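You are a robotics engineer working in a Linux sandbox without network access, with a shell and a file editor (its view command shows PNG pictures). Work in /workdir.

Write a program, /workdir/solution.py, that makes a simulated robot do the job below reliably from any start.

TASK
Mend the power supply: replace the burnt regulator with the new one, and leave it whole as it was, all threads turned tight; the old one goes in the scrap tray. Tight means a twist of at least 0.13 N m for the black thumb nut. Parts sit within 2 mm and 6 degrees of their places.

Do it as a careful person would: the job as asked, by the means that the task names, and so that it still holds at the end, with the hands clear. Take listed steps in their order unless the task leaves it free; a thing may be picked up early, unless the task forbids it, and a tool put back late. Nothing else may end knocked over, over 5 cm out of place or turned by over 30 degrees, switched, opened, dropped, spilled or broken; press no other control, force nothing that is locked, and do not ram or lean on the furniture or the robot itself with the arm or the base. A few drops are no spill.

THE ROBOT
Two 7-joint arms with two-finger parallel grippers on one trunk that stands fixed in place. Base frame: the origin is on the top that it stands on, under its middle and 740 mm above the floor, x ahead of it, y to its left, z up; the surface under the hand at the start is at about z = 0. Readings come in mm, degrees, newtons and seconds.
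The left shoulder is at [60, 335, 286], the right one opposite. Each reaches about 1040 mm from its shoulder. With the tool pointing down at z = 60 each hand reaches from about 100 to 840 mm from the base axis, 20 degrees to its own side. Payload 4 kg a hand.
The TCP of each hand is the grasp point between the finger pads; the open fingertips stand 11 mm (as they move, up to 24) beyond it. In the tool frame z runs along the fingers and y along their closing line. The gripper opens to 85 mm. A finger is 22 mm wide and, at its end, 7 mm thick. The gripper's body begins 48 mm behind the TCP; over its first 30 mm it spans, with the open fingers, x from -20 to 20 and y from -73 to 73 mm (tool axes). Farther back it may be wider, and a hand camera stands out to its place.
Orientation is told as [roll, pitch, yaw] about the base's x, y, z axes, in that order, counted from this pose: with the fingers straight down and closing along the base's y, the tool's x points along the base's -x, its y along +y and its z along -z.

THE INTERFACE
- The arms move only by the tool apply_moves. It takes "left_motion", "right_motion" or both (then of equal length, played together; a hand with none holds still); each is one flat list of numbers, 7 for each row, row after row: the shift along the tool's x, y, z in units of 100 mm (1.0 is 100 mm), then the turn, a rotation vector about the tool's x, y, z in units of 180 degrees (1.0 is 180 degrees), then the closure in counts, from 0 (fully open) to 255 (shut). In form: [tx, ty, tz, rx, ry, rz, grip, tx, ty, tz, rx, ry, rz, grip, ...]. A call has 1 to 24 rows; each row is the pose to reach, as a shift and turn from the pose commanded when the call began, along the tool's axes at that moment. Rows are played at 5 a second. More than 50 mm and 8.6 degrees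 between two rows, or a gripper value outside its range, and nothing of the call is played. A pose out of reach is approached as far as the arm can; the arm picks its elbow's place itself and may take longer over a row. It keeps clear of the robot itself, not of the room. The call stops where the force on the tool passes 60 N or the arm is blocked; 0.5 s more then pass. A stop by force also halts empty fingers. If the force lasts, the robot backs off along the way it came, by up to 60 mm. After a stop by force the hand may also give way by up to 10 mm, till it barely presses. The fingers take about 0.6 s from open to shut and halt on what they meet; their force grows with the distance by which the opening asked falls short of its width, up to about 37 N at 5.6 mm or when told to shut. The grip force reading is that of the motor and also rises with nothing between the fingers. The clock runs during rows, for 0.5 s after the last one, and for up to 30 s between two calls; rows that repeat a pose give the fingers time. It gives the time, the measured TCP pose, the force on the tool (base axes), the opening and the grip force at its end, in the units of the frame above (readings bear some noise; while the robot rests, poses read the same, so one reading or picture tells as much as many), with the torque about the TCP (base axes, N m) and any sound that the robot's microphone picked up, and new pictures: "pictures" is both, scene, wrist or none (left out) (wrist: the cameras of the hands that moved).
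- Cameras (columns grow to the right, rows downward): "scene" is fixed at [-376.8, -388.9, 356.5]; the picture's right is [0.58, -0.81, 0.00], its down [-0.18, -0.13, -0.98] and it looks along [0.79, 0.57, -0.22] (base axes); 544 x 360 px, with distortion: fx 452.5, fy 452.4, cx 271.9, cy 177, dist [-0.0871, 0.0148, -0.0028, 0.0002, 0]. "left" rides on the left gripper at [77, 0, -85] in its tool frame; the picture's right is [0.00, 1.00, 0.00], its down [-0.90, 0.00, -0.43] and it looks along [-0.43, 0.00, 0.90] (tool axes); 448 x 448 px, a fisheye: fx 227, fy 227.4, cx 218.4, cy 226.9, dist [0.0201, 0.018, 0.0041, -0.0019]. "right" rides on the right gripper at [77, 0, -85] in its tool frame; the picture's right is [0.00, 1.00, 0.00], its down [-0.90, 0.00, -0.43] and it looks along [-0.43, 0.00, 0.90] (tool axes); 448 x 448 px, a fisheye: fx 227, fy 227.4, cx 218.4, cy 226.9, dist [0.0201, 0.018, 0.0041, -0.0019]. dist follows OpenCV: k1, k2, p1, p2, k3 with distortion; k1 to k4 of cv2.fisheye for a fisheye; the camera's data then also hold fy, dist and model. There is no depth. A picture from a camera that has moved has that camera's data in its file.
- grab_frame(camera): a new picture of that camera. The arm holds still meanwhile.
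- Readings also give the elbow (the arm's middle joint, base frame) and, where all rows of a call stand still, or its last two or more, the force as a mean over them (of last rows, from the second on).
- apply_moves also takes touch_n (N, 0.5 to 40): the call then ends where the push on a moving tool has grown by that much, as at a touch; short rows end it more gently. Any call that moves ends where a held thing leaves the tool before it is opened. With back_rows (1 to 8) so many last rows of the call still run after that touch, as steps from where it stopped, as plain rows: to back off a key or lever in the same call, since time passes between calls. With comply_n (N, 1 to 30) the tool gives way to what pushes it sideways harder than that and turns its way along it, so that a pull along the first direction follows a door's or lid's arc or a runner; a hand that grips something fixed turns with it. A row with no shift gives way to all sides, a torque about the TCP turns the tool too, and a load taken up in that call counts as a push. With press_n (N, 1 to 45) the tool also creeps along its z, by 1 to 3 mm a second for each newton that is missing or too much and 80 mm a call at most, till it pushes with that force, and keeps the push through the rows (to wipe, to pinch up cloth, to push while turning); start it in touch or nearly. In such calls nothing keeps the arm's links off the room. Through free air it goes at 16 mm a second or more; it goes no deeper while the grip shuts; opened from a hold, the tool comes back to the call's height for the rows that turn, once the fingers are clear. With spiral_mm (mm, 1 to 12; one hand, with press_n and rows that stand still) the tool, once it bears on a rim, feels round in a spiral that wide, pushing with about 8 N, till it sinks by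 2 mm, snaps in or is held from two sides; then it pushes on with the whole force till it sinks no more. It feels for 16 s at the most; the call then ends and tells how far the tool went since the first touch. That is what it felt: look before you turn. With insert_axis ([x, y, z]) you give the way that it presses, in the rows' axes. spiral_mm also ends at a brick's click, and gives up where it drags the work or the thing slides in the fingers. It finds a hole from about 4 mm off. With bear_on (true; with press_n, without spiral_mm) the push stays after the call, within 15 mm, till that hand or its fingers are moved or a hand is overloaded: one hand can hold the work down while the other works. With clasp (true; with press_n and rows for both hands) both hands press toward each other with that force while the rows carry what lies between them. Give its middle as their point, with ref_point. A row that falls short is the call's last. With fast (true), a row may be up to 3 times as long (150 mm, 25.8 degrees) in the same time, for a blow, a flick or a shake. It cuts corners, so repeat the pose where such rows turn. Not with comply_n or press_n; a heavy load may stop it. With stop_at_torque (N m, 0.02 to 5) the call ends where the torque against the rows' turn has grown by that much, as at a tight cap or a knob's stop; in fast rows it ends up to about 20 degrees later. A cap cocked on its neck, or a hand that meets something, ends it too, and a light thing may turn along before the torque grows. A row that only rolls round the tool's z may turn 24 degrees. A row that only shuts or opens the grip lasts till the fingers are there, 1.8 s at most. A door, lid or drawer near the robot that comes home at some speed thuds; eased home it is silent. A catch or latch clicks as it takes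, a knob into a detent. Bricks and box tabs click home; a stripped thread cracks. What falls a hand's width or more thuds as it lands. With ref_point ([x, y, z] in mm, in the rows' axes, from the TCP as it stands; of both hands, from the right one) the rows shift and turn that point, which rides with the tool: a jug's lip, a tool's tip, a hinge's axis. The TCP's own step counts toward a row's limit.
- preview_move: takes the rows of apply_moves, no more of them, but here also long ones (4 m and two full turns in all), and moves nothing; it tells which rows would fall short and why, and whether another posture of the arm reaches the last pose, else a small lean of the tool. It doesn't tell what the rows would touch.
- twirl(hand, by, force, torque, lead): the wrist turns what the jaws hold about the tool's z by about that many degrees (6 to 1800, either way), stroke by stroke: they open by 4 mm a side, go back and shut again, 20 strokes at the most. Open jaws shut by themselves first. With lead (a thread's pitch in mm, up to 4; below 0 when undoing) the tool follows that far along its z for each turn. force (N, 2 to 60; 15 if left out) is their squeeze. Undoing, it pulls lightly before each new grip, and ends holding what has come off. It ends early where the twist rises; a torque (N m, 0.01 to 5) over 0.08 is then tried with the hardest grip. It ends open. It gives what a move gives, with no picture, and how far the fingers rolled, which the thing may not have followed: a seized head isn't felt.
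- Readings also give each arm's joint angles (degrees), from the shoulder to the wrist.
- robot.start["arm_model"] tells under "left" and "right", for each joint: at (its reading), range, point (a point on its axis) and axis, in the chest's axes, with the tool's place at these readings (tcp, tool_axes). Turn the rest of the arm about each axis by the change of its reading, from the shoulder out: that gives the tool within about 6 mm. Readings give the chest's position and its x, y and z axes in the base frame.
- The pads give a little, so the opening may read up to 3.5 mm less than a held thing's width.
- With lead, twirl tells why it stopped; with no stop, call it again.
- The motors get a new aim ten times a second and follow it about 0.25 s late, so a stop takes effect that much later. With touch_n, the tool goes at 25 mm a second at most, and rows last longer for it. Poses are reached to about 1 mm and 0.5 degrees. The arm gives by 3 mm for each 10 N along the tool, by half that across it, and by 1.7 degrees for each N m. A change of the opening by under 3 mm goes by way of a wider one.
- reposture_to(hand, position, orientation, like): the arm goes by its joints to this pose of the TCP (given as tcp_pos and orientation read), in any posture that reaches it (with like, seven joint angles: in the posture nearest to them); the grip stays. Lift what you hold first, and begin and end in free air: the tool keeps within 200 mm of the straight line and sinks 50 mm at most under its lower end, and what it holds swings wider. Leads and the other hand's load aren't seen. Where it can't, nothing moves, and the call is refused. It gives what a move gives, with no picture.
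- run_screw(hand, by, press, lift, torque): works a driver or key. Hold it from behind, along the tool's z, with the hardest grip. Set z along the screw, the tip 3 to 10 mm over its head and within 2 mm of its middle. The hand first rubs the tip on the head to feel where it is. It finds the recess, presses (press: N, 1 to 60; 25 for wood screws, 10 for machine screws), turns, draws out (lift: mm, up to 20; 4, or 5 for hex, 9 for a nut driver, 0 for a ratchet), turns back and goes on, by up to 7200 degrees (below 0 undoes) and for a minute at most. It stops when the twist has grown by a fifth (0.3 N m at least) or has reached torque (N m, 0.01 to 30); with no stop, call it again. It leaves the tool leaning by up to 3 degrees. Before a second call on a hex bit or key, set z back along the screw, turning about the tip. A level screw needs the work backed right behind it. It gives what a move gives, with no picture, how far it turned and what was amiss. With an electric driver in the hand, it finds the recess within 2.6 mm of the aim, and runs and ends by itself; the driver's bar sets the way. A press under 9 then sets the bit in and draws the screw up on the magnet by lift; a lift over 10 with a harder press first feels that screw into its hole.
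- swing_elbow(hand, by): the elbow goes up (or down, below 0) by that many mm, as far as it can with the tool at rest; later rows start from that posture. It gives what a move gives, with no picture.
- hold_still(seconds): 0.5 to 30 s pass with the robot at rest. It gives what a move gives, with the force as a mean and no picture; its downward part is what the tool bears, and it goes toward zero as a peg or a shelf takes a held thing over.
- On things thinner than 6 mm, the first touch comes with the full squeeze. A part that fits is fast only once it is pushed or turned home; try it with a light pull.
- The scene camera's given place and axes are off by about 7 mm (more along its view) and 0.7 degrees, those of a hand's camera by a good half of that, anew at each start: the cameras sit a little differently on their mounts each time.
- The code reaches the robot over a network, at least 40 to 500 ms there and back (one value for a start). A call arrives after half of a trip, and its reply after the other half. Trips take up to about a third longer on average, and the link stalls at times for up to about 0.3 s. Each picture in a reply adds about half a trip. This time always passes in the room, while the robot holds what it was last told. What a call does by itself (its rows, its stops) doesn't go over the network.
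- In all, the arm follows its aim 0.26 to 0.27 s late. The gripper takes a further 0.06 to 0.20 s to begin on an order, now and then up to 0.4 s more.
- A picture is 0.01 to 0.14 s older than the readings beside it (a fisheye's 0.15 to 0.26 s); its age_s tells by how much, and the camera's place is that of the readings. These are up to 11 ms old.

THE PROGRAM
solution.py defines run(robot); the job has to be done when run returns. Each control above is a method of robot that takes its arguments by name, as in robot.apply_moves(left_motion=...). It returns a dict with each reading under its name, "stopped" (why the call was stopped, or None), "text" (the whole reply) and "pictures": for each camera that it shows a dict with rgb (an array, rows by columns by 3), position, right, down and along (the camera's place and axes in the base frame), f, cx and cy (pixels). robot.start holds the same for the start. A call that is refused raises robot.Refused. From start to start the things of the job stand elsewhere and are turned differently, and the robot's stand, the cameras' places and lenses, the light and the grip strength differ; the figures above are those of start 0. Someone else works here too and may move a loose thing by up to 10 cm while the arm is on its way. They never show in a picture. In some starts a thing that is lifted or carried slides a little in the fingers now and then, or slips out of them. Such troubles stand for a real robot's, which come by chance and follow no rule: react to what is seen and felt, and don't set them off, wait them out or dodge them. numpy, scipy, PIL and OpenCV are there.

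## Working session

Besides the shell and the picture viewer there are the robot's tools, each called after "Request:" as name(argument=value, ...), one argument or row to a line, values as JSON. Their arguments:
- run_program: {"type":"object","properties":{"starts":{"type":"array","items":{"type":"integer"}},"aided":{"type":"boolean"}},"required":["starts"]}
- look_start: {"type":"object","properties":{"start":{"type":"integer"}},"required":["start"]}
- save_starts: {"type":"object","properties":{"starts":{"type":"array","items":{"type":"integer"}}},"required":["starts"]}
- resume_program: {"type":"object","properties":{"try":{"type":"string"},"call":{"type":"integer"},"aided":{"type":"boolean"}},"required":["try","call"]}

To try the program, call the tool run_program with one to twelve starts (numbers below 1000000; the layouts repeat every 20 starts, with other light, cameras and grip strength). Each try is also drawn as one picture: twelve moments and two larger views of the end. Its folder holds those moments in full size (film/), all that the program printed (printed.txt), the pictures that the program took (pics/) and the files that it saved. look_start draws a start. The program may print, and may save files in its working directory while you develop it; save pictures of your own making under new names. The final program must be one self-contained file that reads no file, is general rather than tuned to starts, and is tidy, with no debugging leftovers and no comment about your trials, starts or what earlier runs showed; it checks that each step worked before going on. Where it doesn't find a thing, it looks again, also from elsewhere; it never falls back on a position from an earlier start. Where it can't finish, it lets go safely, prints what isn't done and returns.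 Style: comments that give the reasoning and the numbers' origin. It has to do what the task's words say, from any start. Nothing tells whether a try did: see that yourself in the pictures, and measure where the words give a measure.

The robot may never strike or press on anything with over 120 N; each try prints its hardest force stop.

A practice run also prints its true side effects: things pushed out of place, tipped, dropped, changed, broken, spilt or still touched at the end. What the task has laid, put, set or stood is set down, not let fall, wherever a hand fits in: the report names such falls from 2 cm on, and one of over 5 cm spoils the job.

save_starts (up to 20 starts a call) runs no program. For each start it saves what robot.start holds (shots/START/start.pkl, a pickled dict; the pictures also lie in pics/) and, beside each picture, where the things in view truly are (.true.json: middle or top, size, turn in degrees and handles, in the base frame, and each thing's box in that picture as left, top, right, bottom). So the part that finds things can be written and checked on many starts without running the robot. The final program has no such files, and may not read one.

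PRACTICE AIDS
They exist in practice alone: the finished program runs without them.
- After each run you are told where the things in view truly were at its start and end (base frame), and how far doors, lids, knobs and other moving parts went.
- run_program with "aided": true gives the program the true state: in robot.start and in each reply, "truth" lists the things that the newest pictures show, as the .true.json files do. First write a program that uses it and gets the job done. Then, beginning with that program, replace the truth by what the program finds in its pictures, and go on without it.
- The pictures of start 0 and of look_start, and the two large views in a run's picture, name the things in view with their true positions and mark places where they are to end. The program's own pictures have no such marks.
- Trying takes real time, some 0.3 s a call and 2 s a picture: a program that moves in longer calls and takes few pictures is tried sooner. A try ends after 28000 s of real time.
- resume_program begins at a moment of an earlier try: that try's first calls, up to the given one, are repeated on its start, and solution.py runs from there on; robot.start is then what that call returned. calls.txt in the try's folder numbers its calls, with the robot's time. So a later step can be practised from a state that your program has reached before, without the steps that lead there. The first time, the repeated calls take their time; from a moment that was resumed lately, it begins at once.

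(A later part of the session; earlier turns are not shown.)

Request:
run_program(
  starts=[21,22,23,24,26,27,28,31,32,33,36,37],
  aided=true,
)

```text
start 21: the program ran to its end; ended at 354 s after 185 calls; force stops 0; side effects: none; picture: runs/017_start21/film.png
truly, at the start (base frame, mm): power supply case middle [274.0, 233.0, 55.0], turned -92.0 degrees; regulator middle [354.0, 48.0, 7.0], turned -39.0 degrees; supply cover middle [280.0, 233.0, 84.0], turned -92.0 degrees; black thumb nut middle [282.0, 285.0, 109.0], turned -92.0 degrees; black thumb nut middle [278.0, 181.0, 109.0], turned -92.0 degrees; scrap tray top [434.0, -160.0, 4.0], turned -90.0 degrees; oscilloscope scale knob middle [674.0, 531.0, 115.0], turned to 0.0 degrees (shut 0.0, open 270.0); oscilloscope time knob middle [676.0, 489.0, 115.0], turned to 0.0 degrees (shut 0.0, open 270.0); oscilloscope level knob middle [675.0, 511.0, 72.0], turned to 0.0 degrees (shut 0.0, open 270.0); power supply leaflet middle [537.0, 183.0, 133.0], turned -88.0 degrees; scrap tray middle [434.0, -160.0, 13.0], turned -90.0 degrees; oscilloscope middle [744.0, 620.0, 80.0], turned -87.0 degrees
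truly, at the end (base frame, mm): power supply case middle [274.0, 233.0, 55.0], turned -92.0 degrees; regulator middle [354.0, 48.0, 7.0], turned -39.0 degrees; supply cover middle [280.0, 233.0, 84.0], turned -92.0 degrees; black thumb nut middle [280.0, 254.0, 109.0], turned 63.0 degrees; black thumb nut middle [143.0, 153.0, 6.0], turned 72.0 degrees; scrap tray top [434.0, -160.0, 4.0], turned -90.0 degrees; power supply leaflet middle [537.0, 183.0, 133.0], turned -88.0 degrees; oscilloscope scale knob middle [674.0, 531.0, 115.0], turned to 0.0 degrees (shut 0.0, open 270.0); oscilloscope time knob middle [676.0, 489.0, 115.0], turned to 0.0 degrees (shut 0.0, open 270.0)
truly, parts that move: oscilloscope scale knob turns from 0 (shut) to 270 (open) degrees: 0 at the start, 0 to 0 on the way, 0 at the end; oscilloscope time knob turns from 0 (shut) to 270 (open) degrees: 0 at the start, 0 to 0 on the way, 0 at the end; oscilloscope level knob turns from 0 (shut) to 270 (open) degrees: 0 at the start, 0 to 0 on the way, 0 at the end
[184] Stopped: on the case. Not done: take off the second nut; take off the cover; take off the fan; take off the heat sink; put the burnt regulator in the scrap tray.

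start 22: the program ran to its end; ended at 414 s after 183 calls; force stops 0; side effects: none; picture: runs/017_start22/film.png
truly, at the start (base frame, mm): power supply case middle [327.0, 224.0, 55.0], turned -47.0 degrees; regulator middle [281.0, -35.0, 7.0], turned -12.0 degrees; supply cover middle [332.0, 228.0, 84.0], turned -47.0 degrees; black thumb nut middle [296.0, 266.0, 109.0], turned -47.0 degrees; black thumb nut middle [367.0, 190.0, 109.0], turned -47.0 degrees; scrap tray top [384.0, -60.0, 4.0], turned -90.0 degrees; oscilloscope time knob middle [626.0, 589.0, 115.0], turned to 0.0 degrees (shut 0.0, open 270.0); oscilloscope scale knob middle [624.0, 631.0, 115.0], turned to 0.0 degrees (shut 0.0, open 270.0); oscilloscope level knob middle [625.0, 611.0, 72.0], turned to 0.0 degrees (shut 0.0, open 270.0); scrap tray middle [384.0, -60.0, 13.0], turned -90.0 degrees; power supply leaflet middle [647.0, 189.0, 133.0], turned -90.0 degrees; sixth socket switch middle [806.0, 505.0, 337.0], turned to 7.0 degrees (shut -7.0, open 7.0); fifth socket switch middle [806.0, 535.0, 337.0], turned to -7.0 degrees (shut -7.0, open 7.0); oscilloscope middle [694.0, 720.0, 80.0], turned -87.0 degrees
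truly, at the end (base frame, mm): power supply case middle [328.0, 223.0, 55.0], turned -47.0 degrees; regulator middle [281.0, -35.0, 7.0], turned -12.0 degrees; supply cover middle [332.0, 227.0, 84.0], turned -47.0 degrees; black thumb nut middle [275.0, 249.0, 109.0], turned 122.0 degrees; black thumb nut middle [457.0, 84.0, 11.0], turned 39.0 degrees; scrap tray top [384.0, -60.0, 4.0], turned -90.0 degrees; oscilloscope time knob middle [626.0, 589.0, 115.0], turned to 0.0 degrees (shut 0.0, open 270.0); oscilloscope scale knob middle [624.0, 631.0, 115.0], turned to 0.0 degrees (shut 0.0, open 270.0); scrap tray middle [384.0, -60.0, 13.0], turned -90.0 degrees; oscilloscope level knob middle [625.0, 611.0, 72.0], turned to 0.0 degrees (shut 0.0, open 270.0); power supply leaflet middle [647.0, 189.0, 133.0], turned -90.0 degrees
truly, parts that move: oscilloscope time knob turns from 0 (shut) to 270 (open) degrees: 0 at the start, 0 to 0 on the way, 0 at the end; oscilloscope scale knob turns from 0 (shut) to 270 (open) degrees: 0 at the start, 0 to 0 on the way, 0 at the end; oscilloscope level knob turns from 0 (shut) to 270 (open) degrees: 0 at the start, 0 to 0 on the way, 0 at the end; sixth socket switch turns from -7 (shut) to 7 (open) degrees: 7 at the start, 7 to 7 on the way, 7 at the end; fifth socket switch turns from -7 (shut) to 7 (open) degrees: -7 at the start, -7 to -7 on the way, -7 at the end
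[182] Stopped: on the case. Not done: take off the second nut; take off the cover; take off the fan; take off the heat sink; put the burnt regulator in the scrap tray.

start 23: the program ran to its end; ended at 571 s after 313 calls; force stops 0; side effects: none; picture: runs/017_start23/film.png
truly, at the start (base frame, mm): power supply case middle [235.0, 141.0, 55.0], turned -119.0 degrees; regulator middle [264.0, -29.0, 7.0], turned -117.0 degrees; supply cover middle [241.0, 138.0, 84.0], turned -119.0 degrees; black thumb nut middle [266.0, 184.0, 109.0], turned -119.0 degrees; black thumb nut middle [215.0, 93.0, 109.0], turned -119.0 degrees; scrap tray top [384.0, -160.0, 4.0], turned -90.0 degrees; scrap tray middle [384.0, -160.0, 13.0], turned -90.0 degrees; oscilloscope time knob middle [626.0, 489.0, 115.0], turned to 0.0 degrees (shut 0.0, open 270.0); oscilloscope scale knob middle [624.0, 531.0, 115.0], turned to 0.0 degrees (shut 0.0, open 270.0); power supply leaflet middle [625.0, 53.0, 133.0], turned -88.0 degrees; oscilloscope level knob middle [625.0, 511.0, 72.0], turned to 0.0 degrees (shut 0.0, open 270.0); oscilloscope middle [694.0, 620.0, 80.0], turned -87.0 degrees
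truly, at the end (base frame, mm): power supply case middle [235.0, 141.0, 55.0], turned -119.0 degrees; regulator middle [264.0, -29.0, 7.0], turned -117.0 degrees; heat sink middle [211.0, 156.0, 70.0], turned -117.0 degrees; cooling fan middle [105.0, 165.0, 8.0], turned -103.0 degrees; supply cover middle [333.0, 68.0, 36.0], turned -115.0 degrees; black thumb nut middle [385.0, 212.0, 6.0], turned -109.0 degrees; black thumb nut middle [366.0, 101.0, 6.0], turned 155.0 degrees; burnt regulator middle [240.0, 138.0, 55.0], turned -119.0 degrees; scrap tray top [384.0, -160.0, 4.0], turned -90.0 degrees; oscilloscope scale knob middle [624.0, 531.0, 115.0], turned to 0.0 degrees (shut 0.0, open 270.0); oscilloscope time knob middle [626.0, 489.0, 115.0], turned to 0.0 degrees (shut 0.0, open 270.0); oscilloscope level knob middle [625.0, 511.0, 72.0], turned to 0.0 degrees (shut 0.0, open 270.0); scrap tray middle [384.0, -160.0, 13.0], turned -90.0 degrees; power supply leaflet middle [625.0, 53.0, 133.0], turned -88.0 degrees
truly, parts that move: oscilloscope time knob turns from 0 (shut) to 270 (open) degrees: 0 at the start, 0 to 0 on the way, 0 at the end; oscilloscope scale knob turns from 0 (shut) to 270 (open) degrees: 0 at the start, 0 to 0 on the way, 0 at the end; oscilloscope level knob turns from 0 (shut) to 270 (open) degrees: 0 at the start, 0 to 0 on the way, 0 at the end
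[312] Stopped: on the case. Not done: take off the heat sink; put the burnt regulator in the scrap tray.

start 24: the program ran to its end; ended at 536 s after 339 calls; force stops 0; side effects: supply burnt was dropped, not set down; picture: runs/017_start24/film.png
truly, at the start (base frame, mm): power supply case middle [284.0, 233.0, 55.0], turned -114.0 degrees; regulator middle [194.0, -42.0, 7.0], turned 133.0 degrees; supply cover middle [290.0, 230.0, 84.0], turned -114.0 degrees; black thumb nut middle [311.0, 278.0, 109.0], turned -114.0 degrees; black thumb nut middle [269.0, 183.0, 109.0], turned -114.0 degrees; scrap tray top [352.0, 27.0, 4.0], turned -170.0 degrees; power supply leaflet middle [577.0, 4.0, 133.0], turned -91.0 degrees; scrap tray middle [352.0, 27.0, 13.0], turned -170.0 degrees; oscilloscope scale knob middle [674.0, 481.0, 115.0], turned to 0.0 degrees (shut 0.0, open 270.0); oscilloscope time knob middle [676.0, 439.0, 115.0], turned to 0.0 degrees (shut 0.0, open 270.0); oscilloscope level knob middle [675.0, 461.0, 72.0], turned to 0.0 degrees (shut 0.0, open 270.0)
truly, at the end (base frame, mm): power supply case middle [284.0, 232.0, 55.0], turned -113.0 degrees; regulator middle [194.0, -42.0, 7.0], turned 133.0 degrees; heat sink middle [283.0, 120.0, 46.0], turned -159.0 degrees; cooling fan middle [222.0, 81.0, 8.0], turned 78.0 degrees; supply cover middle [409.0, 176.0, 36.0], turned -120.0 degrees; black thumb nut middle [180.0, 55.0, 6.0], turned -14.0 degrees; black thumb nut middle [132.0, 151.0, 6.0], turned 50.0 degrees; burnt regulator middle [242.0, -91.0, 7.0], turned -106.0 degrees; scrap tray top [353.0, 27.0, 4.0], turned -170.0 degrees; scrap tray middle [353.0, 27.0, 13.0], turned -170.0 degrees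; power supply leaflet middle [577.0, 4.0, 133.0], turned -91.0 degrees; oscilloscope scale knob middle [674.0, 481.0, 115.0], turned to 0.0 degrees (shut 0.0, open 270.0)
truly, parts that move: oscilloscope scale knob turns from 0 (shut) to 270 (open) degrees: 0 at the start, 0 to 0 on the way, 0 at the end; oscilloscope time knob turns from 0 (shut) to 270 (open) degrees: 0 at the start, 0 to 0 on the way, 0 at the end; oscilloscope level knob turns from 0 (shut) to 270 (open) degrees: 0 at the start, 0 to 0 on the way, 0 at the end
[338] Done: the new regulator is in, the supply is closed, and the burnt one is in the scrap tray.

start 26: the program ran to its end; ended at 486 s after 293 calls; force stops 0; side effects: none; picture: runs/017_start26/film.png
truly, at the start (base frame, mm): power supply case middle [196.0, 91.0, 55.0], turned -66.0 degrees; regulator middle [394.0, -156.0, 7.0], turned 104.0 degrees; supply cover middle [202.0, 94.0, 84.0], turned -66.0 degrees; black thumb nut middle [181.0, 141.0, 109.0], turned -66.0 degrees; black thumb nut middle [223.0, 46.0, 109.0], turned -66.0 degrees; scrap tray top [434.0, -310.0, 4.0], turned -90.0 degrees; power supply leaflet middle [589.0, 70.0, 133.0], turned -96.0 degrees; scrap tray middle [434.0, -310.0, 13.0], turned -90.0 degrees; oscilloscope time knob middle [676.0, 339.0, 115.0], turned to 0.0 degrees (shut 0.0, open 270.0); oscilloscope scale knob middle [674.0, 381.0, 115.0], turned to 0.0 degrees (shut 0.0, open 270.0); oscilloscope level knob middle [675.0, 361.0, 72.0], turned to 0.0 degrees (shut 0.0, open 270.0)
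truly, at the end (base frame, mm): power supply case middle [198.0, 91.0, 55.0], turned -66.0 degrees; regulator middle [394.0, -156.0, 7.0], turned 104.0 degrees; heat sink middle [204.0, 93.0, 76.0], turned -66.0 degrees; cooling fan middle [213.0, 103.0, 94.0], turned -71.0 degrees; supply cover middle [386.0, -97.0, 36.0], turned 141.0 degrees; black thumb nut middle [287.0, 212.0, 6.0], turned -74.0 degrees; black thumb nut middle [335.0, 138.0, 6.0], turned -52.0 degrees; scrap tray top [434.0, -310.0, 4.0], turned -90.0 degrees; power supply leaflet middle [589.0, 70.0, 133.0], turned -96.0 degrees
truly, parts that move: oscilloscope time knob turns from 0 (shut) to 270 (open) degrees: 0 at the start, 0 to 0 on the way, 0 at the end; oscilloscope scale knob turns from 0 (shut) to 270 (open) degrees: 0 at the start, 0 to 0 on the way, 0 at the end; oscilloscope level knob turns from 0 (shut) to 270 (open) degrees: 0 at the start, 0 to 0 on the way, 0 at the end
[292] Stopped: on the case. Not done: take off the fan; take off the heat sink; put the burnt regulator in the scrap tray.

start 27: the program ran to its end; ended at 328 s after 180 calls; force stops 0; side effects: none; picture: runs/017_start27/film.png
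truly, at the start (base frame, mm): power supply case middle [264.0, 27.0, 55.0], turned -69.0 degrees; regulator middle [175.0, -150.0, 7.0], turned 122.0 degrees; supply cover middle [270.0, 29.0, 84.0], turned -69.0 degrees; black thumb nut middle [251.0, 77.0, 109.0], turned -69.0 degrees; black thumb nut middle [289.0, -20.0, 109.0], turned -69.0 degrees; scrap tray top [307.0, -163.0, 4.0], turned -85.0 degrees; power supply leaflet middle [552.0, 47.0, 133.0], turned -69.0 degrees; oscilloscope time knob middle [576.0, 389.0, 115.0], turned to 0.0 degrees (shut 0.0, open 270.0); oscilloscope scale knob middle [574.0, 431.0, 115.0], turned to 0.0 degrees (shut 0.0, open 270.0); oscilloscope level knob middle [575.0, 411.0, 72.0], turned to 0.0 degrees (shut 0.0, open 270.0); sixth socket switch middle [756.0, 305.0, 337.0], turned to 7.0 degrees (shut -7.0, open 7.0); fifth socket switch middle [756.0, 335.0, 337.0], turned to -7.0 degrees (shut -7.0, open 7.0); scrap tray middle [307.0, -163.0, 13.0], turned -85.0 degrees; tool box lid middle [613.0, -480.0, 167.0], turned to -0.0 degrees (shut 0.0, open 105.0)
truly, at the end (base frame, mm): power supply case middle [263.0, 26.0, 55.0], turned -69.0 degrees; regulator middle [175.0, -150.0, 7.0], turned 122.0 degrees; supply cover middle [269.0, 28.0, 84.0], turned -69.0 degrees; black thumb nut middle [238.0, 55.0, 109.0], turned 71.0 degrees; black thumb nut middle [224.0, -42.0, 6.0], turned -156.0 degrees; scrap tray top [307.0, -163.0, 4.0], turned -85.0 degrees; scrap tray middle [307.0, -163.0, 13.0], turned -85.0 degrees; tool box lid middle [613.0, -480.0, 167.0], turned to -0.0 degrees (shut 0.0, open 105.0); power supply leaflet middle [552.0, 47.0, 133.0], turned -69.0 degrees; tool box middle [614.0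, -480.0, 62.0], turned -92.0 degrees
truly, parts that move: oscilloscope time knob turns from 0 (shut) to 270 (open) degrees: 0 at the start, 0 to 0 on the way, 0 at the end; oscilloscope scale knob turns from 0 (shut) to 270 (open) degrees: 0 at the start, 0 to 0 on the way, 0 at the end; oscilloscope level knob turns from 0 (shut) to 270 (open) degrees: 0 at the start, 0 to 0 on the way, 0 at the end; sixth socket switch turns from -7 (shut) to 7 (open) degrees: 7 at the start, 7 to 7 on the way, 7 at the end; fifth socket switch turns from -7 (shut) to 7 (open) degrees: -7 at the start, -7 to -7 on the way, -7 at the end; tool box lid turns from 0 (shut) to 105 (open) degrees: -0 at the start, -0 to -0 on the way, -0 at the end
[179] Stopped: on the case. Not done: take off the second nut; take off the cover; take off the fan; take off the heat sink; put the burnt regulator in the scrap tray.

start 28: the program ran to its end; ended at 194 s after 108 calls; force stops 0; side effects: none; picture: runs/017_start28/film.png
truly, at the start (base frame, mm): power supply case middle [389.0, 138.0, 55.0], turned -95.0 degrees; regulator middle [383.0, -17.0, 7.0], turned 103.0 degrees; supply cover middle [395.0, 137.0, 84.0], turned -95.0 degrees; black thumb nut middle [399.0, 189.0, 109.0], turned -95.0 degrees; black thumb nut middle [391.0, 86.0, 109.0], turned -95.0 degrees; scrap tray top [303.0, -171.0, 4.0], turned 164.0 degrees; power supply leaflet middle [683.0, 86.0, 133.0], turned -80.0 degrees; oscilloscope time knob middle [676.0, 439.0, 115.0], turned to 0.0 degrees (shut 0.0, open 270.0); scrap tray middle [303.0, -171.0, 13.0], turned 164.0 degrees; oscilloscope scale knob middle [674.0, 481.0, 115.0], turned to 0.0 degrees (shut 0.0, open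 270.0); tool box lid middle [713.0, -430.0, 167.0], turned to -0.0 degrees (shut 0.0, open 105.0); oscilloscope level knob middle [675.0, 461.0, 72.0], turned to 0.0 degrees (shut 0.0, open 270.0); sixth socket switch middle [856.0, 355.0, 337.0], turned to 7.0 degrees (shut -7.0, open 7.0); fifth socket switch middle [856.0, 385.0, 337.0], turned to -7.0 degrees (shut -7.0, open 7.0)
truly, at the end (base frame, mm): power supply case middle [389.0, 137.0, 55.0], turned -95.0 degrees; regulator middle [383.0, -17.0, 7.0], turned 103.0 degrees; supply cover middle [395.0, 137.0, 84.0], turned -95.0 degrees; black thumb nut middle [399.0, 188.0, 109.0], turned -95.0 degrees; black thumb nut middle [383.0, 123.0, 114.0], turned 173.0 degrees; scrap tray top [303.0, -171.0, 4.0], turned 164.0 degrees; power supply leaflet middle [683.0, 86.0, 133.0], turned -80.0 degrees; oscilloscope time knob middle [676.0, 439.0, 115.0], turned to 0.0 degrees (shut 0.0, open 270.0); oscilloscope scale knob middle [674.0, 481.0, 115.0], turned to 0.0 degrees (shut 0.0, open 270.0)
truly, parts that move: oscilloscope time knob turns from 0 (shut) to 270 (open) degrees: 0 at the start, 0 to 0 on the way, 0 at the end; oscilloscope scale knob turns from 0 (shut) to 270 (open) degrees: 0 at the start, 0 to 0 on the way, 0 at the end; tool box lid turns from 0 (shut) to 105 (open) degrees: -0 at the start, -0 to -0 on the way, -0 at the end; oscilloscope level knob turns from 0 (shut) to 270 (open) degrees: 0 at the start, 0 to 0 on the way, 0 at the end; sixth socket switch turns from -7 (shut) to 7 (open) degrees: 7 at the start, 7 to 7 on the way, 7 at the end; fifth socket switch turns from -7 (shut) to 7 (open) degrees: -7 at the start, -7 to -7 on the way, -7 at the end
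[107] Stopped: on the case. Not done: take off the first nut; take off the second nut; take off the cover; take off the fan; take off the heat sink; put the burnt regulator in the scrap tray.

start 31: the program ran to its end; ended at 578 s after 338 calls; force stops 0; side effects: none; picture: runs/017_start31/film.png
truly, at the start (base frame, mm): power supply case middle [344.0, 230.0, 55.0], turned -22.0 degrees; regulator middle [216.0, 52.0, 7.0], turned -60.0 degrees; supply cover middle [346.0, 236.0, 84.0], turned -22.0 degrees; black thumb nut middle [298.0, 255.0, 109.0], turned -22.0 degrees; black thumb nut middle [395.0, 217.0, 109.0], turned -22.0 degrees; scrap tray top [358.0, 3.0, 4.0], turned 95.0 degrees; oscilloscope scale knob middle [674.0, 581.0, 115.0], turned to 0.0 degrees (shut 0.0, open 270.0); oscilloscope time knob middle [676.0, 539.0, 115.0], turned to 0.0 degrees (shut 0.0, open 270.0); oscilloscope level knob middle [675.0, 561.0, 72.0], turned to 0.0 degrees (shut 0.0, open 270.0); scrap tray middle [358.0, 3.0, 13.0], turned 95.0 degrees; oscilloscope middle [744.0, 670.0, 80.0], turned -87.0 degrees; power supply leaflet middle [641.0, 122.0, 133.0], turned -97.0 degrees
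truly, at the end (base frame, mm): power supply case middle [344.0, 229.0, 55.0], turned -22.0 degrees; regulator middle [216.0, 52.0, 7.0], turned -60.0 degrees; heat sink middle [246.0, 177.0, 14.0], turned 159.0 degrees; cooling fan middle [363.0, 140.0, 25.0], turned -114.0 degrees; supply cover middle [543.0, 222.0, 58.0], turned 173.0 degrees; black thumb nut middle [181.0, 212.0, 6.0], turned 141.0 degrees; black thumb nut middle [180.0, 128.0, 6.0], turned 60.0 degrees; burnt regulator middle [351.0, 244.0, 60.0], turned -50.0 degrees; scrap tray top [358.0, 3.0, 4.0], turned 95.0 degrees; power supply leaflet middle [642.0, 122.0, 133.0], turned -97.0 degrees; scrap tray middle [358.0, 3.0, 13.0], turned 95.0 degrees; oscilloscope scale knob middle [674.0, 581.0, 115.0], turned to 0.0 degrees (shut 0.0, open 270.0); oscilloscope time knob middle [676.0, 539.0, 115.0], turned to 0.0 degrees (shut 0.0, open 270.0)
truly, parts that move: oscilloscope scale knob turns from 0 (shut) to 270 (open) degrees: 0 at the start, 0 to 0 on the way, 0 at the end; oscilloscope time knob turns from 0 (shut) to 270 (open) degrees: 0 at the start, 0 to 0 on the way, 0 at the end; oscilloscope level knob turns from 0 (shut) to 270 (open) degrees: 0 at the start, 0 to 0 on the way, 0 at the end
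[337] Stopped: on the case. Not done: put the burnt regulator in the scrap tray.

start 32: the program ran to its end; ended at 230 s after 107 calls; force stops 0; side effects: none; picture: runs/017_start32/film.png
truly, at the start (base frame, mm): power supply case middle [266.0, -57.0, 55.0], turned -118.0 degrees; regulator middle [257.0, 184.0, 7.0], turned -124.0 degrees; supply cover middle [271.0, -60.0, 84.0], turned -118.0 degrees; black thumb nut middle [296.0, -14.0, 109.0], turned -118.0 degrees; black thumb nut middle [247.0, -106.0, 109.0], turned -118.0 degrees; scrap tray top [334.0, -260.0, 4.0], turned -90.0 degrees; tool box lid middle [613.0, -480.0, 167.0], turned to -0.0 degrees (shut 0.0, open 105.0); power supply leaflet middle [561.0, 79.0, 133.0], turned -81.0 degrees; tool box middle [614.0, -480.0, 62.0], turned -92.0 degrees; oscilloscope time knob middle [576.0, 389.0, 115.0], turned to 0.0 degrees (shut 0.0, open 270.0); oscilloscope scale knob middle [574.0, 431.0, 115.0], turned to 0.0 degrees (shut 0.0, open 270.0); oscilloscope level knob middle [575.0, 411.0, 72.0], turned to 0.0 degrees (shut 0.0, open 270.0); scrap tray middle [334.0, -260.0, 13.0], turned -90.0 degrees
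truly, at the end (base frame, mm): power supply case middle [266.0, -58.0, 55.0], turned -118.0 degrees; regulator middle [257.0, 184.0, 7.0], turned -124.0 degrees; supply cover middle [272.0, -61.0, 84.0], turned -118.0 degrees; black thumb nut middle [296.0, -15.0, 109.0], turned -118.0 degrees; black thumb nut middle [283.0, -29.0, 112.0], turned 0.0 degrees; scrap tray top [334.0, -260.0, 4.0], turned -90.0 degrees; power supply leaflet middle [561.0, 79.0, 133.0], turned -81.0 degrees; oscilloscope scale knob middle [574.0, 431.0, 115.0], turned to 0.0 degrees (shut 0.0, open 270.0); scrap tray middle [334.0, -260.0, 13.0], turned -90.0 degrees; oscilloscope time knob middle [576.0, 389.0, 115.0], turned to 0.0 degrees (shut 0.0, open 270.0); oscilloscope level knob middle [575.0, 411.0, 72.0], turned to 0.0 degrees (shut 0.0, open 270.0); oscilloscope power button middle [569.0, 641.0, 19.0], slid to -0.0 (shut 0.0, open 2.0); oscilloscope middle [644.0, 520.0, 80.0], turned -87.0 degrees
truly, parts that move: tool box lid turns from 0 (shut) to 105 (open) degrees: -0 at the start, -0 to -0 on the way, -0 at the end; oscilloscope time knob turns from 0 (shut) to 270 (open) degrees: 0 at the start, 0 to 0 on the way, 0 at the end; oscilloscope scale knob turns from 0 (shut) to 270 (open) degrees: 0 at the start, 0 to 0 on the way, 0 at the end; oscilloscope level knob turns from 0 (shut) to 270 (open) degrees: 0 at the start, 0 to 0 on the way, 0 at the end; oscilloscope power button slides from 0 (shut) to 2 (open) mm: -0 at the start, -0 to -0 on the way, -0 at the end
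[106] Stopped: on the case. Not done: take off the first nut; take off the second nut; take off the cover; take off the fan; take off the heat sink; put the burnt regulator in the scrap tray.

start 33: the program ran to its end; ended at 359 s after 184 calls; force stops 0; side effects: none; picture: runs/017_start33/film.png
truly, at the start (base frame, mm): power supply case middle [264.0, 208.0, 55.0], turned -86.0 degrees; regulator middle [444.0, 25.0, 7.0], turned -70.0 degrees; supply cover middle [270.0, 209.0, 84.0], turned -86.0 degrees; black thumb nut middle [266.0, 261.0, 109.0], turned -86.0 degrees; black thumb nut middle [274.0, 157.0, 109.0], turned -86.0 degrees; scrap tray top [413.0, 159.0, 4.0], turned -86.0 degrees; oscilloscope scale knob middle [674.0, 631.0, 115.0], turned to 0.0 degrees (shut 0.0, open 270.0); oscilloscope time knob middle [676.0, 589.0, 115.0], turned to 0.0 degrees (shut 0.0, open 270.0); scrap tray middle [413.0, 159.0, 13.0], turned -86.0 degrees; oscilloscope level knob middle [675.0, 611.0, 72.0], turned to 0.0 degrees (shut 0.0, open 270.0); power supply leaflet middle [660.0, 159.0, 133.0], turned -90.0 degrees; oscilloscope middle [744.0, 720.0, 80.0], turned -87.0 degrees; oscilloscope power button middle [669.0, 841.0, 19.0], slid to -0.0 (shut 0.0, open 2.0)
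truly, at the end (base frame, mm): power supply case middle [265.0, 208.0, 55.0], turned -85.0 degrees; regulator middle [444.0, 25.0, 7.0], turned -70.0 degrees; supply cover middle [271.0, 209.0, 84.0], turned -85.0 degrees; black thumb nut middle [284.0, 175.0, 109.0], turned 44.0 degrees; black thumb nut middle [132.0, 152.0, 6.0], turned 81.0 degrees; scrap tray top [413.0, 159.0, 4.0], turned -86.0 degrees; scrap tray middle [413.0, 159.0, 13.0], turned -86.0 degrees; power supply leaflet middle [660.0, 159.0, 133.0], turned -90.0 degrees; oscilloscope time knob middle [676.0, 589.0, 115.0], turned to 0.0 degrees (shut 0.0, open 270.0); oscilloscope scale knob middle [674.0, 631.0, 115.0], turned to 0.0 degrees (shut 0.0, open 270.0)
truly, parts that move: oscilloscope scale knob turns from 0 (shut) to 270 (open) degrees: 0 at the start, 0 to 0 on the way, 0 at the end; oscilloscope time knob turns from 0 (shut) to 270 (open) degrees: 0 at the start, 0 to 0 on the way, 0 at the end; oscilloscope level knob turns from 0 (shut) to 270 (open) degrees: 0 at the start, 0 to 0 on the way, 0 at the end; oscilloscope power button slides from 0 (shut) to 2 (open) mm: -0 at the start, -0 to -0 on the way, -0 at the end
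[183] Stopped: on the case. Not done: take off the second nut; take off the cover; take off the fan; take off the heat sink; put the burnt regulator in the scrap tray.

start 36: the program ran to its end; ended at 467 s after 286 calls; force stops 0; side effects: none; picture: runs/017_start36/film.png
truly, at the start (base frame, mm): power supply case middle [320.0, 191.0, 55.0], turned -79.0 degrees; regulator middle [119.0, 54.0, 7.0], turned -97.0 degrees; supply cover middle [326.0, 193.0, 84.0], turned -79.0 degrees; black thumb nut middle [316.0, 244.0, 109.0], turned -79.0 degrees; black thumb nut middle [336.0, 142.0, 109.0], turned -79.0 degrees; scrap tray top [384.0, -110.0, 4.0], turned -90.0 degrees; oscilloscope time knob middle [626.0, 539.0, 115.0], turned to 0.0 degrees (shut 0.0, open 270.0); oscilloscope scale knob middle [624.0, 581.0, 115.0], turned to 0.0 degrees (shut 0.0, open 270.0); oscilloscope level knob middle [625.0, 561.0, 72.0], turned to 0.0 degrees (shut 0.0, open 270.0); fifth socket switch middle [806.0, 485.0, 337.0], turned to -7.0 degrees (shut -7.0, open 7.0); scrap tray middle [384.0, -110.0, 13.0], turned -90.0 degrees; oscilloscope middle [694.0, 670.0, 80.0], turned -87.0 degrees; power supply leaflet middle [651.0, 160.0, 133.0], turned -90.0 degrees
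truly, at the end (base frame, mm): power supply case middle [320.0, 191.0, 55.0], turned -79.0 degrees; regulator middle [119.0, 54.0, 7.0], turned -97.0 degrees; heat sink middle [327.0, 190.0, 88.0], turned -80.0 degrees; cooling fan middle [481.0, 207.0, 8.0], turned 25.0 degrees; supply cover middle [237.0, 9.0, 36.0], turned -30.0 degrees; black thumb nut middle [406.0, 59.0, 6.0], turned -156.0 degrees; black thumb nut middle [180.0, 176.0, 6.0], turned 94.0 degrees; burnt regulator middle [326.0, 193.0, 55.0], turned -79.0 degrees; scrap tray top [384.0, -110.0, 4.0], turned -90.0 degrees; power supply leaflet middle [651.0, 160.0, 133.0], turned -90.0 degrees; oscilloscope scale knob middle [624.0, 581.0, 115.0], turned to 0.0 degrees (shut 0.0, open 270.0); oscilloscope time knob middle [626.0, 539.0, 115.0], turned to 0.0 degrees (shut 0.0, open 270.0); scrap tray middle [384.0, -110.0, 13.0], turned -90.0 degrees; oscilloscope level knob middle [625.0, 561.0, 72.0], turned to 0.0 degrees (shut 0.0, open 270.0)
truly, parts that move: oscilloscope time knob turns from 0 (shut) to 270 (open) degrees: 0 at the start, 0 to 0 on the way, 0 at the end; oscilloscope scale knob turns from 0 (shut) to 270 (open) degrees: 0 at the start, 0 to 0 on the way, 0 at the end; oscilloscope level knob turns from 0 (shut) to 270 (open) degrees: 0 at the start, 0 to 0 on the way, 0 at the end; fifth socket switch turns from -7 (shut) to 7 (open) degrees: -7 at the start, -7 to -7 on the way, -7 at the end
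[165] Trying again: the second nut slipped out.
[285] Stopped: on the case. Not done: take off the heat sink; put the burnt regulator in the scrap tray.

start 37: the program ran to its end; ended at 359 s after 189 calls; force stops 0; side effects: none; picture: runs/017_start37/film.png
truly, at the start (base frame, mm): power supply case middle [230.0, 174.0, 55.0], turned -162.0 degrees; regulator middle [400.0, 36.0, 7.0], turned -35.0 degrees; supply cover middle [232.0, 168.0, 84.0], turned -162.0 degrees; black thumb nut middle [282.0, 184.0, 109.0], turned -162.0 degrees; black thumb nut middle [183.0, 152.0, 109.0], turned -162.0 degrees; scrap tray top [434.0, -160.0, 4.0], turned -90.0 degrees; oscilloscope time knob middle [676.0, 489.0, 115.0], turned to 0.0 degrees (shut 0.0, open 270.0); power supply leaflet middle [574.0, 172.0, 133.0], turned -86.0 degrees; oscilloscope scale knob middle [674.0, 531.0, 115.0], turned to 0.0 degrees (shut 0.0, open 270.0); oscilloscope level knob middle [675.0, 511.0, 72.0], turned to 0.0 degrees (shut 0.0, open 270.0); scrap tray middle [434.0, -160.0, 13.0], turned -90.0 degrees; sixth socket switch middle [856.0, 405.0, 337.0], turned to 7.0 degrees (shut -7.0, open 7.0); oscilloscope middle [744.0, 620.0, 80.0], turned -87.0 degrees
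truly, at the end (base frame, mm): power supply case middle [231.0, 173.0, 55.0], turned -162.0 degrees; regulator middle [400.0, 36.0, 7.0], turned -35.0 degrees; supply cover middle [232.0, 167.0, 84.0], turned -162.0 degrees; black thumb nut middle [282.0, 160.0, 109.0], turned -22.0 degrees; black thumb nut middle [235.0, 94.0, 6.0], turned -123.0 degrees; scrap tray top [434.0, -160.0, 4.0], turned -90.0 degrees; power supply leaflet middle [574.0, 172.0, 133.0], turned -86.0 degrees; scrap tray middle [434.0, -160.0, 13.0], turned -90.0 degrees; oscilloscope scale knob middle [674.0, 531.0, 115.0], turned to 0.0 degrees (shut 0.0, open 270.0); oscilloscope time knob middle [676.0, 489.0, 115.0], turned to 0.0 degrees (shut 0.0, open 270.0)
truly, parts that move: oscilloscope time knob turns from 0 (shut) to 270 (open) degrees: 0 at the start, 0 to 0 on the way, 0 at the end; oscilloscope scale knob turns from 0 (shut) to 270 (open) degrees: 0 at the start, 0 to 0 on the way, 0 at the end; oscilloscope level knob turns from 0 (shut) to 270 (open) degrees: 0 at the start, 0 to 0 on the way, 0 at the end; sixth socket switch turns from -7 (shut) to 7 (open) degrees: 7 at the start, 7 to 7 on the way, 7 at the end
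[188] Stopped: on the case. Not done: take off the second nut; take off the cover; take off the fan; take off the heat sink; put the burnt regulator in the scrap tray.
```

```bash
cd /workdir; grep -E "DROPPED|LANDED|sits|left the|Error" runs/017_*/log.txt | sed 's/runs.017_start//; s/.log.txt//' | cut -c1-150
```

```text
21:[169 336] DROPPED second nut radius 39 280.1 246.0 135.3 -10.6 0.1
21:[184 352] LANDED second nut radius rel [-21.  -2. 109.] foot/top [103.0, 115.0] yaw 155 tilt 0
22:[85 201] DROPPED first nut radius 6 369.6 182.8 135.6 -5.7 0.0
22:[101 224] LANDED first nut radius rel [190.  -5.  11.] foot/top [-4.0, 27.0] yaw 86 tilt 90
22:[167 389] DROPPED second nut radius 19 276.0 248.7 135.0 3.0 0.1
22:[182 410] LANDED second nut radius rel [-55. -26. 109.] foot/top [103.0, 115.0] yaw 169 tilt 0
23:[179 390] DROPPED cover height 112 239.9 138.4 113.3 -119.5 0.0
23:[194 410] LANDED cover height rel [ 0.  0. 84.] foot/top [48.0, 120.0] yaw 1 tilt 0
23:[194 410]  sits cover True 0.93 [ 0.1 -0.2  0.   0.   0.  -0.1] TRUE [240. 138.] z48.0 y-119.0 t0
23:[211 432] DROPPED cover radius 25 260.4 119.4 135.1 -127.3 0.1
23:[226 452] LANDED cover radius rel [ 15. 116.  36.] foot/top [-16.0, 89.0] yaw 5 tilt 164
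23:[239 472] DROPPED fan height 124 239.8 137.6 124.6 -119.6 0.2
23:[254 489] LANDED fan height rel [ 1.  0. 91.] foot/top [83.0, 98.0] yaw 1 tilt 0
23:[254 489]  sits fan True 0.92 [-0.1 -0.2  0.   0.   0.  -0. ] TRUE [240. 137.] z83.0 y-119.0 t0
23:[269 511] DROPPED fan radius 45 191.9 147.9 135.3 -89.7 0.1
23:[284 530] LANDED fan radius rel [  43. -130.    8.] foot/top [0.0, 15.0] yaw 17 tilt 180
23:[297 551] DROPPED heat sink height 117 239.3 137.7 124.7 -119.6 0.2
23:[312 568] LANDED heat sink height rel [ -2. -34.  70.] foot/top [48.0, 93.0] yaw 3 tilt 21
23:[312 568]  sits heat sink False 0.27 [ 0.  -0.1  0.   0.   0.   0. ] TRUE [211. 156.] z48.0 y-117.0 t21
24:[205 389] DROPPED fan height 114 289.2 229.1 124.5 -113.4 0.0
24:[220 403] LANDED fan height rel [-1.  1. 91.] foot/top [83.0, 98.0] yaw 0 tilt 0
24:[220 403]  sits fan True 0.85 [-0.1  0.   0.   0.   0.  -0.1] TRUE [290. 230.] z83.0 y-113.0 t0
24:[236 423] DROPPED fan radius 87 262.1 133.2 135.6 -150.4 0.1
24:[251 436] LANDED fan radius rel [163.  -3.   8.] foot/top [0.0, 15.0] yaw -169 tilt 180
24:[263 453] DROPPED heat sink height 123 288.6 229.1 124.4 -113.6 0.3
24:[278 467] LANDED heat sink height rel [-1.  1. 76.] foot/top [62.0, 90.0] yaw 1 tilt 0
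24:[278 467]  sits heat sink True 0.92 [-0.3 -0.3  0.   0.   0.   0. ] TRUE [290. 230.] z62.0 y-113.0 t0
24:[293 486] DROPPED heat sink radius 73 291.5 140.8 135.4 -122.8 0.0
24:[308 500] LANDED heat sink radius rel [102.  38.  46.] foot/top [0.0, 91.0] yaw -45 tilt 54
24:[323 520] DROPPED burnt regulator radius 61 285.4 139.4 135.6 -115.4 0.1
24:[338 534] LANDED burnt regulator radius rel [312.  86.   7.] foot/top [0.0, 14.0] yaw 8 tilt 0
26:[184 364] DROPPED cover height 132 202.7 92.1 135.0 -66.3 0.1
26:[199 378] LANDED cover height rel [-1. -0. 84.] foot/top [48.0, 120.0] yaw 0 tilt 0
26:[199 378]  sits cover True 0.94 [ 0.2  0.4  0.   0.   0.  -0. ] TRUE [203.  93.] z48.0 y-66.0 t0
26:[218 402] DROPPED cover radius 48 229.9 44.9 135.0 -36.6 0.1
26:[233 417] LANDED cover radius rel [247.  90.  36.] foot/top [0.0, 72.0] yaw -153 tilt 180
26:[246 434] DROPPED fan height 112 204.0 92.2 114.1 -66.3 0.1
26:[261 449] LANDED fan height rel [-1. -1. 91.] foot/top [83.0, 98.0] yaw 0 tilt 0
26:[261 449]  sits fan True 0.89 [-0.3  0.3  0.   0.   0.   0.1] TRUE [203.  93.] z83.0 y-66.0 t0
26:[277 468] DROPPED fan radius 18 226.7 107.3 135.0 -73.0 0.0
26:[292 483] LANDED fan radius rel [-6. 12. 94.] foot/top [82.0, 105.0] yaw -5 tilt 9
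26:[292 483]  sits fan False 0.21 [ 0.3 -0.   0.   0.   0.   0. ] TRUE [213. 103.] z82.0 y-71.0 t9
27:[86 165] DROPPED first nut radius 41 249.9 -35.9 135.0 173.2 0.1
27:[101 180] LANDED first nut radius rel [ 49. -68.   6.] foot/top [0.0, 12.0] yaw -87 tilt 180
27:[164 310] DROPPED second nut radius 28 236.7 51.9 135.0 -142.5 0.1
27:[179 326] LANDED second nut radius rel [-37. -20. 109.] foot/top [103.0, 115.0] yaw 141 tilt 0
28:[91 173] DROPPED first nut radius 57 382.1 141.8 135.6 -87.9 0.1
28:[107 191] LANDED first nut radius rel [ 15. -11. 114.] foot/top [103.0, 125.0] yaw -92 tilt 90
31:[178 374] DROPPED cover radius 81 412.6 182.4 135.0 23.0 0.0
31:[193 392] LANDED cover radius rel [188.  61.  58.] foot/top [-13.0, 129.0] yaw -166 tilt 138
31:[208 414] DROPPED fan radius 67 394.6 175.3 135.4 -40.8 0.0
31:[223 429] LANDED fan radius rel [ 51. -81.  25.] foot/top [0.0, 50.0] yaw 88 tilt 90
31:[235 449] DROPPED heat sink height 116 345.3 233.7 124.5 -21.5 0.1
31:[250 463] LANDED heat sink height rel [ 0.  1. 76.] foot/top [62.0, 90.0] yaw 0 tilt 0
31:[250 463]  sits heat sink True 0.97 [-0.1  0.3  0.   0.   0.  -0.1] TRUE [346. 235.] z62.0 y-22.0 t0
31:[265 486] DROPPED heat sink radius 90 298.1 126.0 135.2 8.1 0.0
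31:[280 501] LANDED heat sink radius rel [-71. -90.  14.] foot/top [-9.0, 37.0] yaw -179 tilt 169
31:[292 522] DROPPED burnt regulator height 130 345.1 234.6 135.0 -21.7 0.0
31:[307 537] LANDED burnt regulator height rel [ 1.  1. 55.] foot/top [48.0, 62.0] yaw 1 tilt 0
31:[307 537]  sits burnt regulator True 0.99 [ 0.7 -0.5  0.   0.   0.   0. ] TRUE [346. 235.] z48.0 y-21.0 t0
31:[322 560] DROPPED burnt regulator radius 14 361.1 214.8 135.3 -28.0 0.2
31:[337 575] LANDED burnt regulator radius rel [ 2. 11. 60.] foot/top [53.0, 67.0] yaw -28 tilt 0
31:[337 575]  sits burnt regulator False 0.59 [-0.6  0.5  0.   0.   0.  -0. ] TRUE [351. 244.] z53.0 y-50.0 t0
32:[91 207] DROPPED first nut radius 78 286.4 -24.2 135.0 -52.0 0.1
32:[106 227] LANDED first nut radius rel [-32.  -6. 112.] foot/top [98.0, 126.0] yaw 119 tilt 38
33:[168 341] DROPPED second nut radius 83 283.7 168.1 135.0 -41.3 0.0
33:[183 357] LANDED second nut radius rel [ 34.   9. 109.] foot/top [103.0, 115.0] yaw 129 tilt 0
36:[210 387] DROPPED fan height 121 327.0 193.2 124.6 -78.6 0.1
36:[225 401] LANDED fan height rel [-0. -1. 91.] foot/top [83.0, 98.0] yaw 0 tilt 0
36:[225 401]  sits fan True 0.81 [-0.1 -0.4  0.   0.   0.   0. ] TRUE [326. 193.] z83.0 y-79.0 t0
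36:[242 421] DROPPED fan radius 52 381.3 185.1 135.7 -125.4 0.0
36:[257 434] LANDED fan radius rel [ 16. 154.   8.] foot/top [0.0, 15.0] yaw 104 tilt 180
36:[270 450] DROPPED heat sink height 119 327.2 192.6 124.5 -78.8 0.1
36:[285 465] LANDED heat sink height rel [ 3. -1. 88.] foot/top [74.0, 102.0] yaw -1 tilt 0
36:[285 465]  sits heat sink False 0.43 [-0.3 -0.   0.   0.   0.  -0.3] TRUE [327. 190.] z74.0 y-80.0 t0
37:[92 184] DROPPED first nut radius 76 235.2 91.6 135.5 -107.1 0.1
37:[107 199] LANDED first nut radius rel [20. 71.  6.] foot/top [0.0, 12.0] yaw 39 tilt 0
37:[173 340] DROPPED second nut radius 26 282.3 155.9 135.0 -30.0 0.1
37:[188 356] LANDED second nut radius rel [-45.  22. 109.] foot/top [103.0, 115.0] yaw 139 tilt 0
```

```bash
cd /workdir; ls; ls dev; wc -l dev/p*.py; cat dev/build.sh
```

```text
__pycache__
dev
dev_015
pics
runs
shots
solution.py
start0
survey.py
build.sh
ds.py
e1.py
e2.py
e3.py
e4.py
e5.py
e6.py
e7.py
e8.py
e9.py
ed.py
g1.py
g2.py
g3.py
g4.py
geo.py
lg.sh
lib0.py
lk.py
mont.py
p0_head.py
p1_vision.py
p2_things.py
p3_arm.py
p4_job.py
t1.py
t2.py
t3.py
t4.py
t5.py
t6.py
t7.py
tools.py
x_drop.py
z_debug.py
   18 dev/p0_head.py
  327 dev/p1_vision.py
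  280 dev/p2_things.py
  228 dev/p3_arm.py
  523 dev/p4_job.py
 1376 total
#!/bin/bash
# build.sh [final | extra python lines]
cd /workdir/dev
if [ "$1" = final ]; then cat p[0-4]_*.py > ../solution.py; else cat p[0-4]_*.py z_debug.py > ../solution.py; echo "$1" >> ../solution.py; fi
python3 -m py_compile ../solution.py && (python3 -m pyflakes ../solution.py 2>/dev/null | head); wc -l ../solution.py
```

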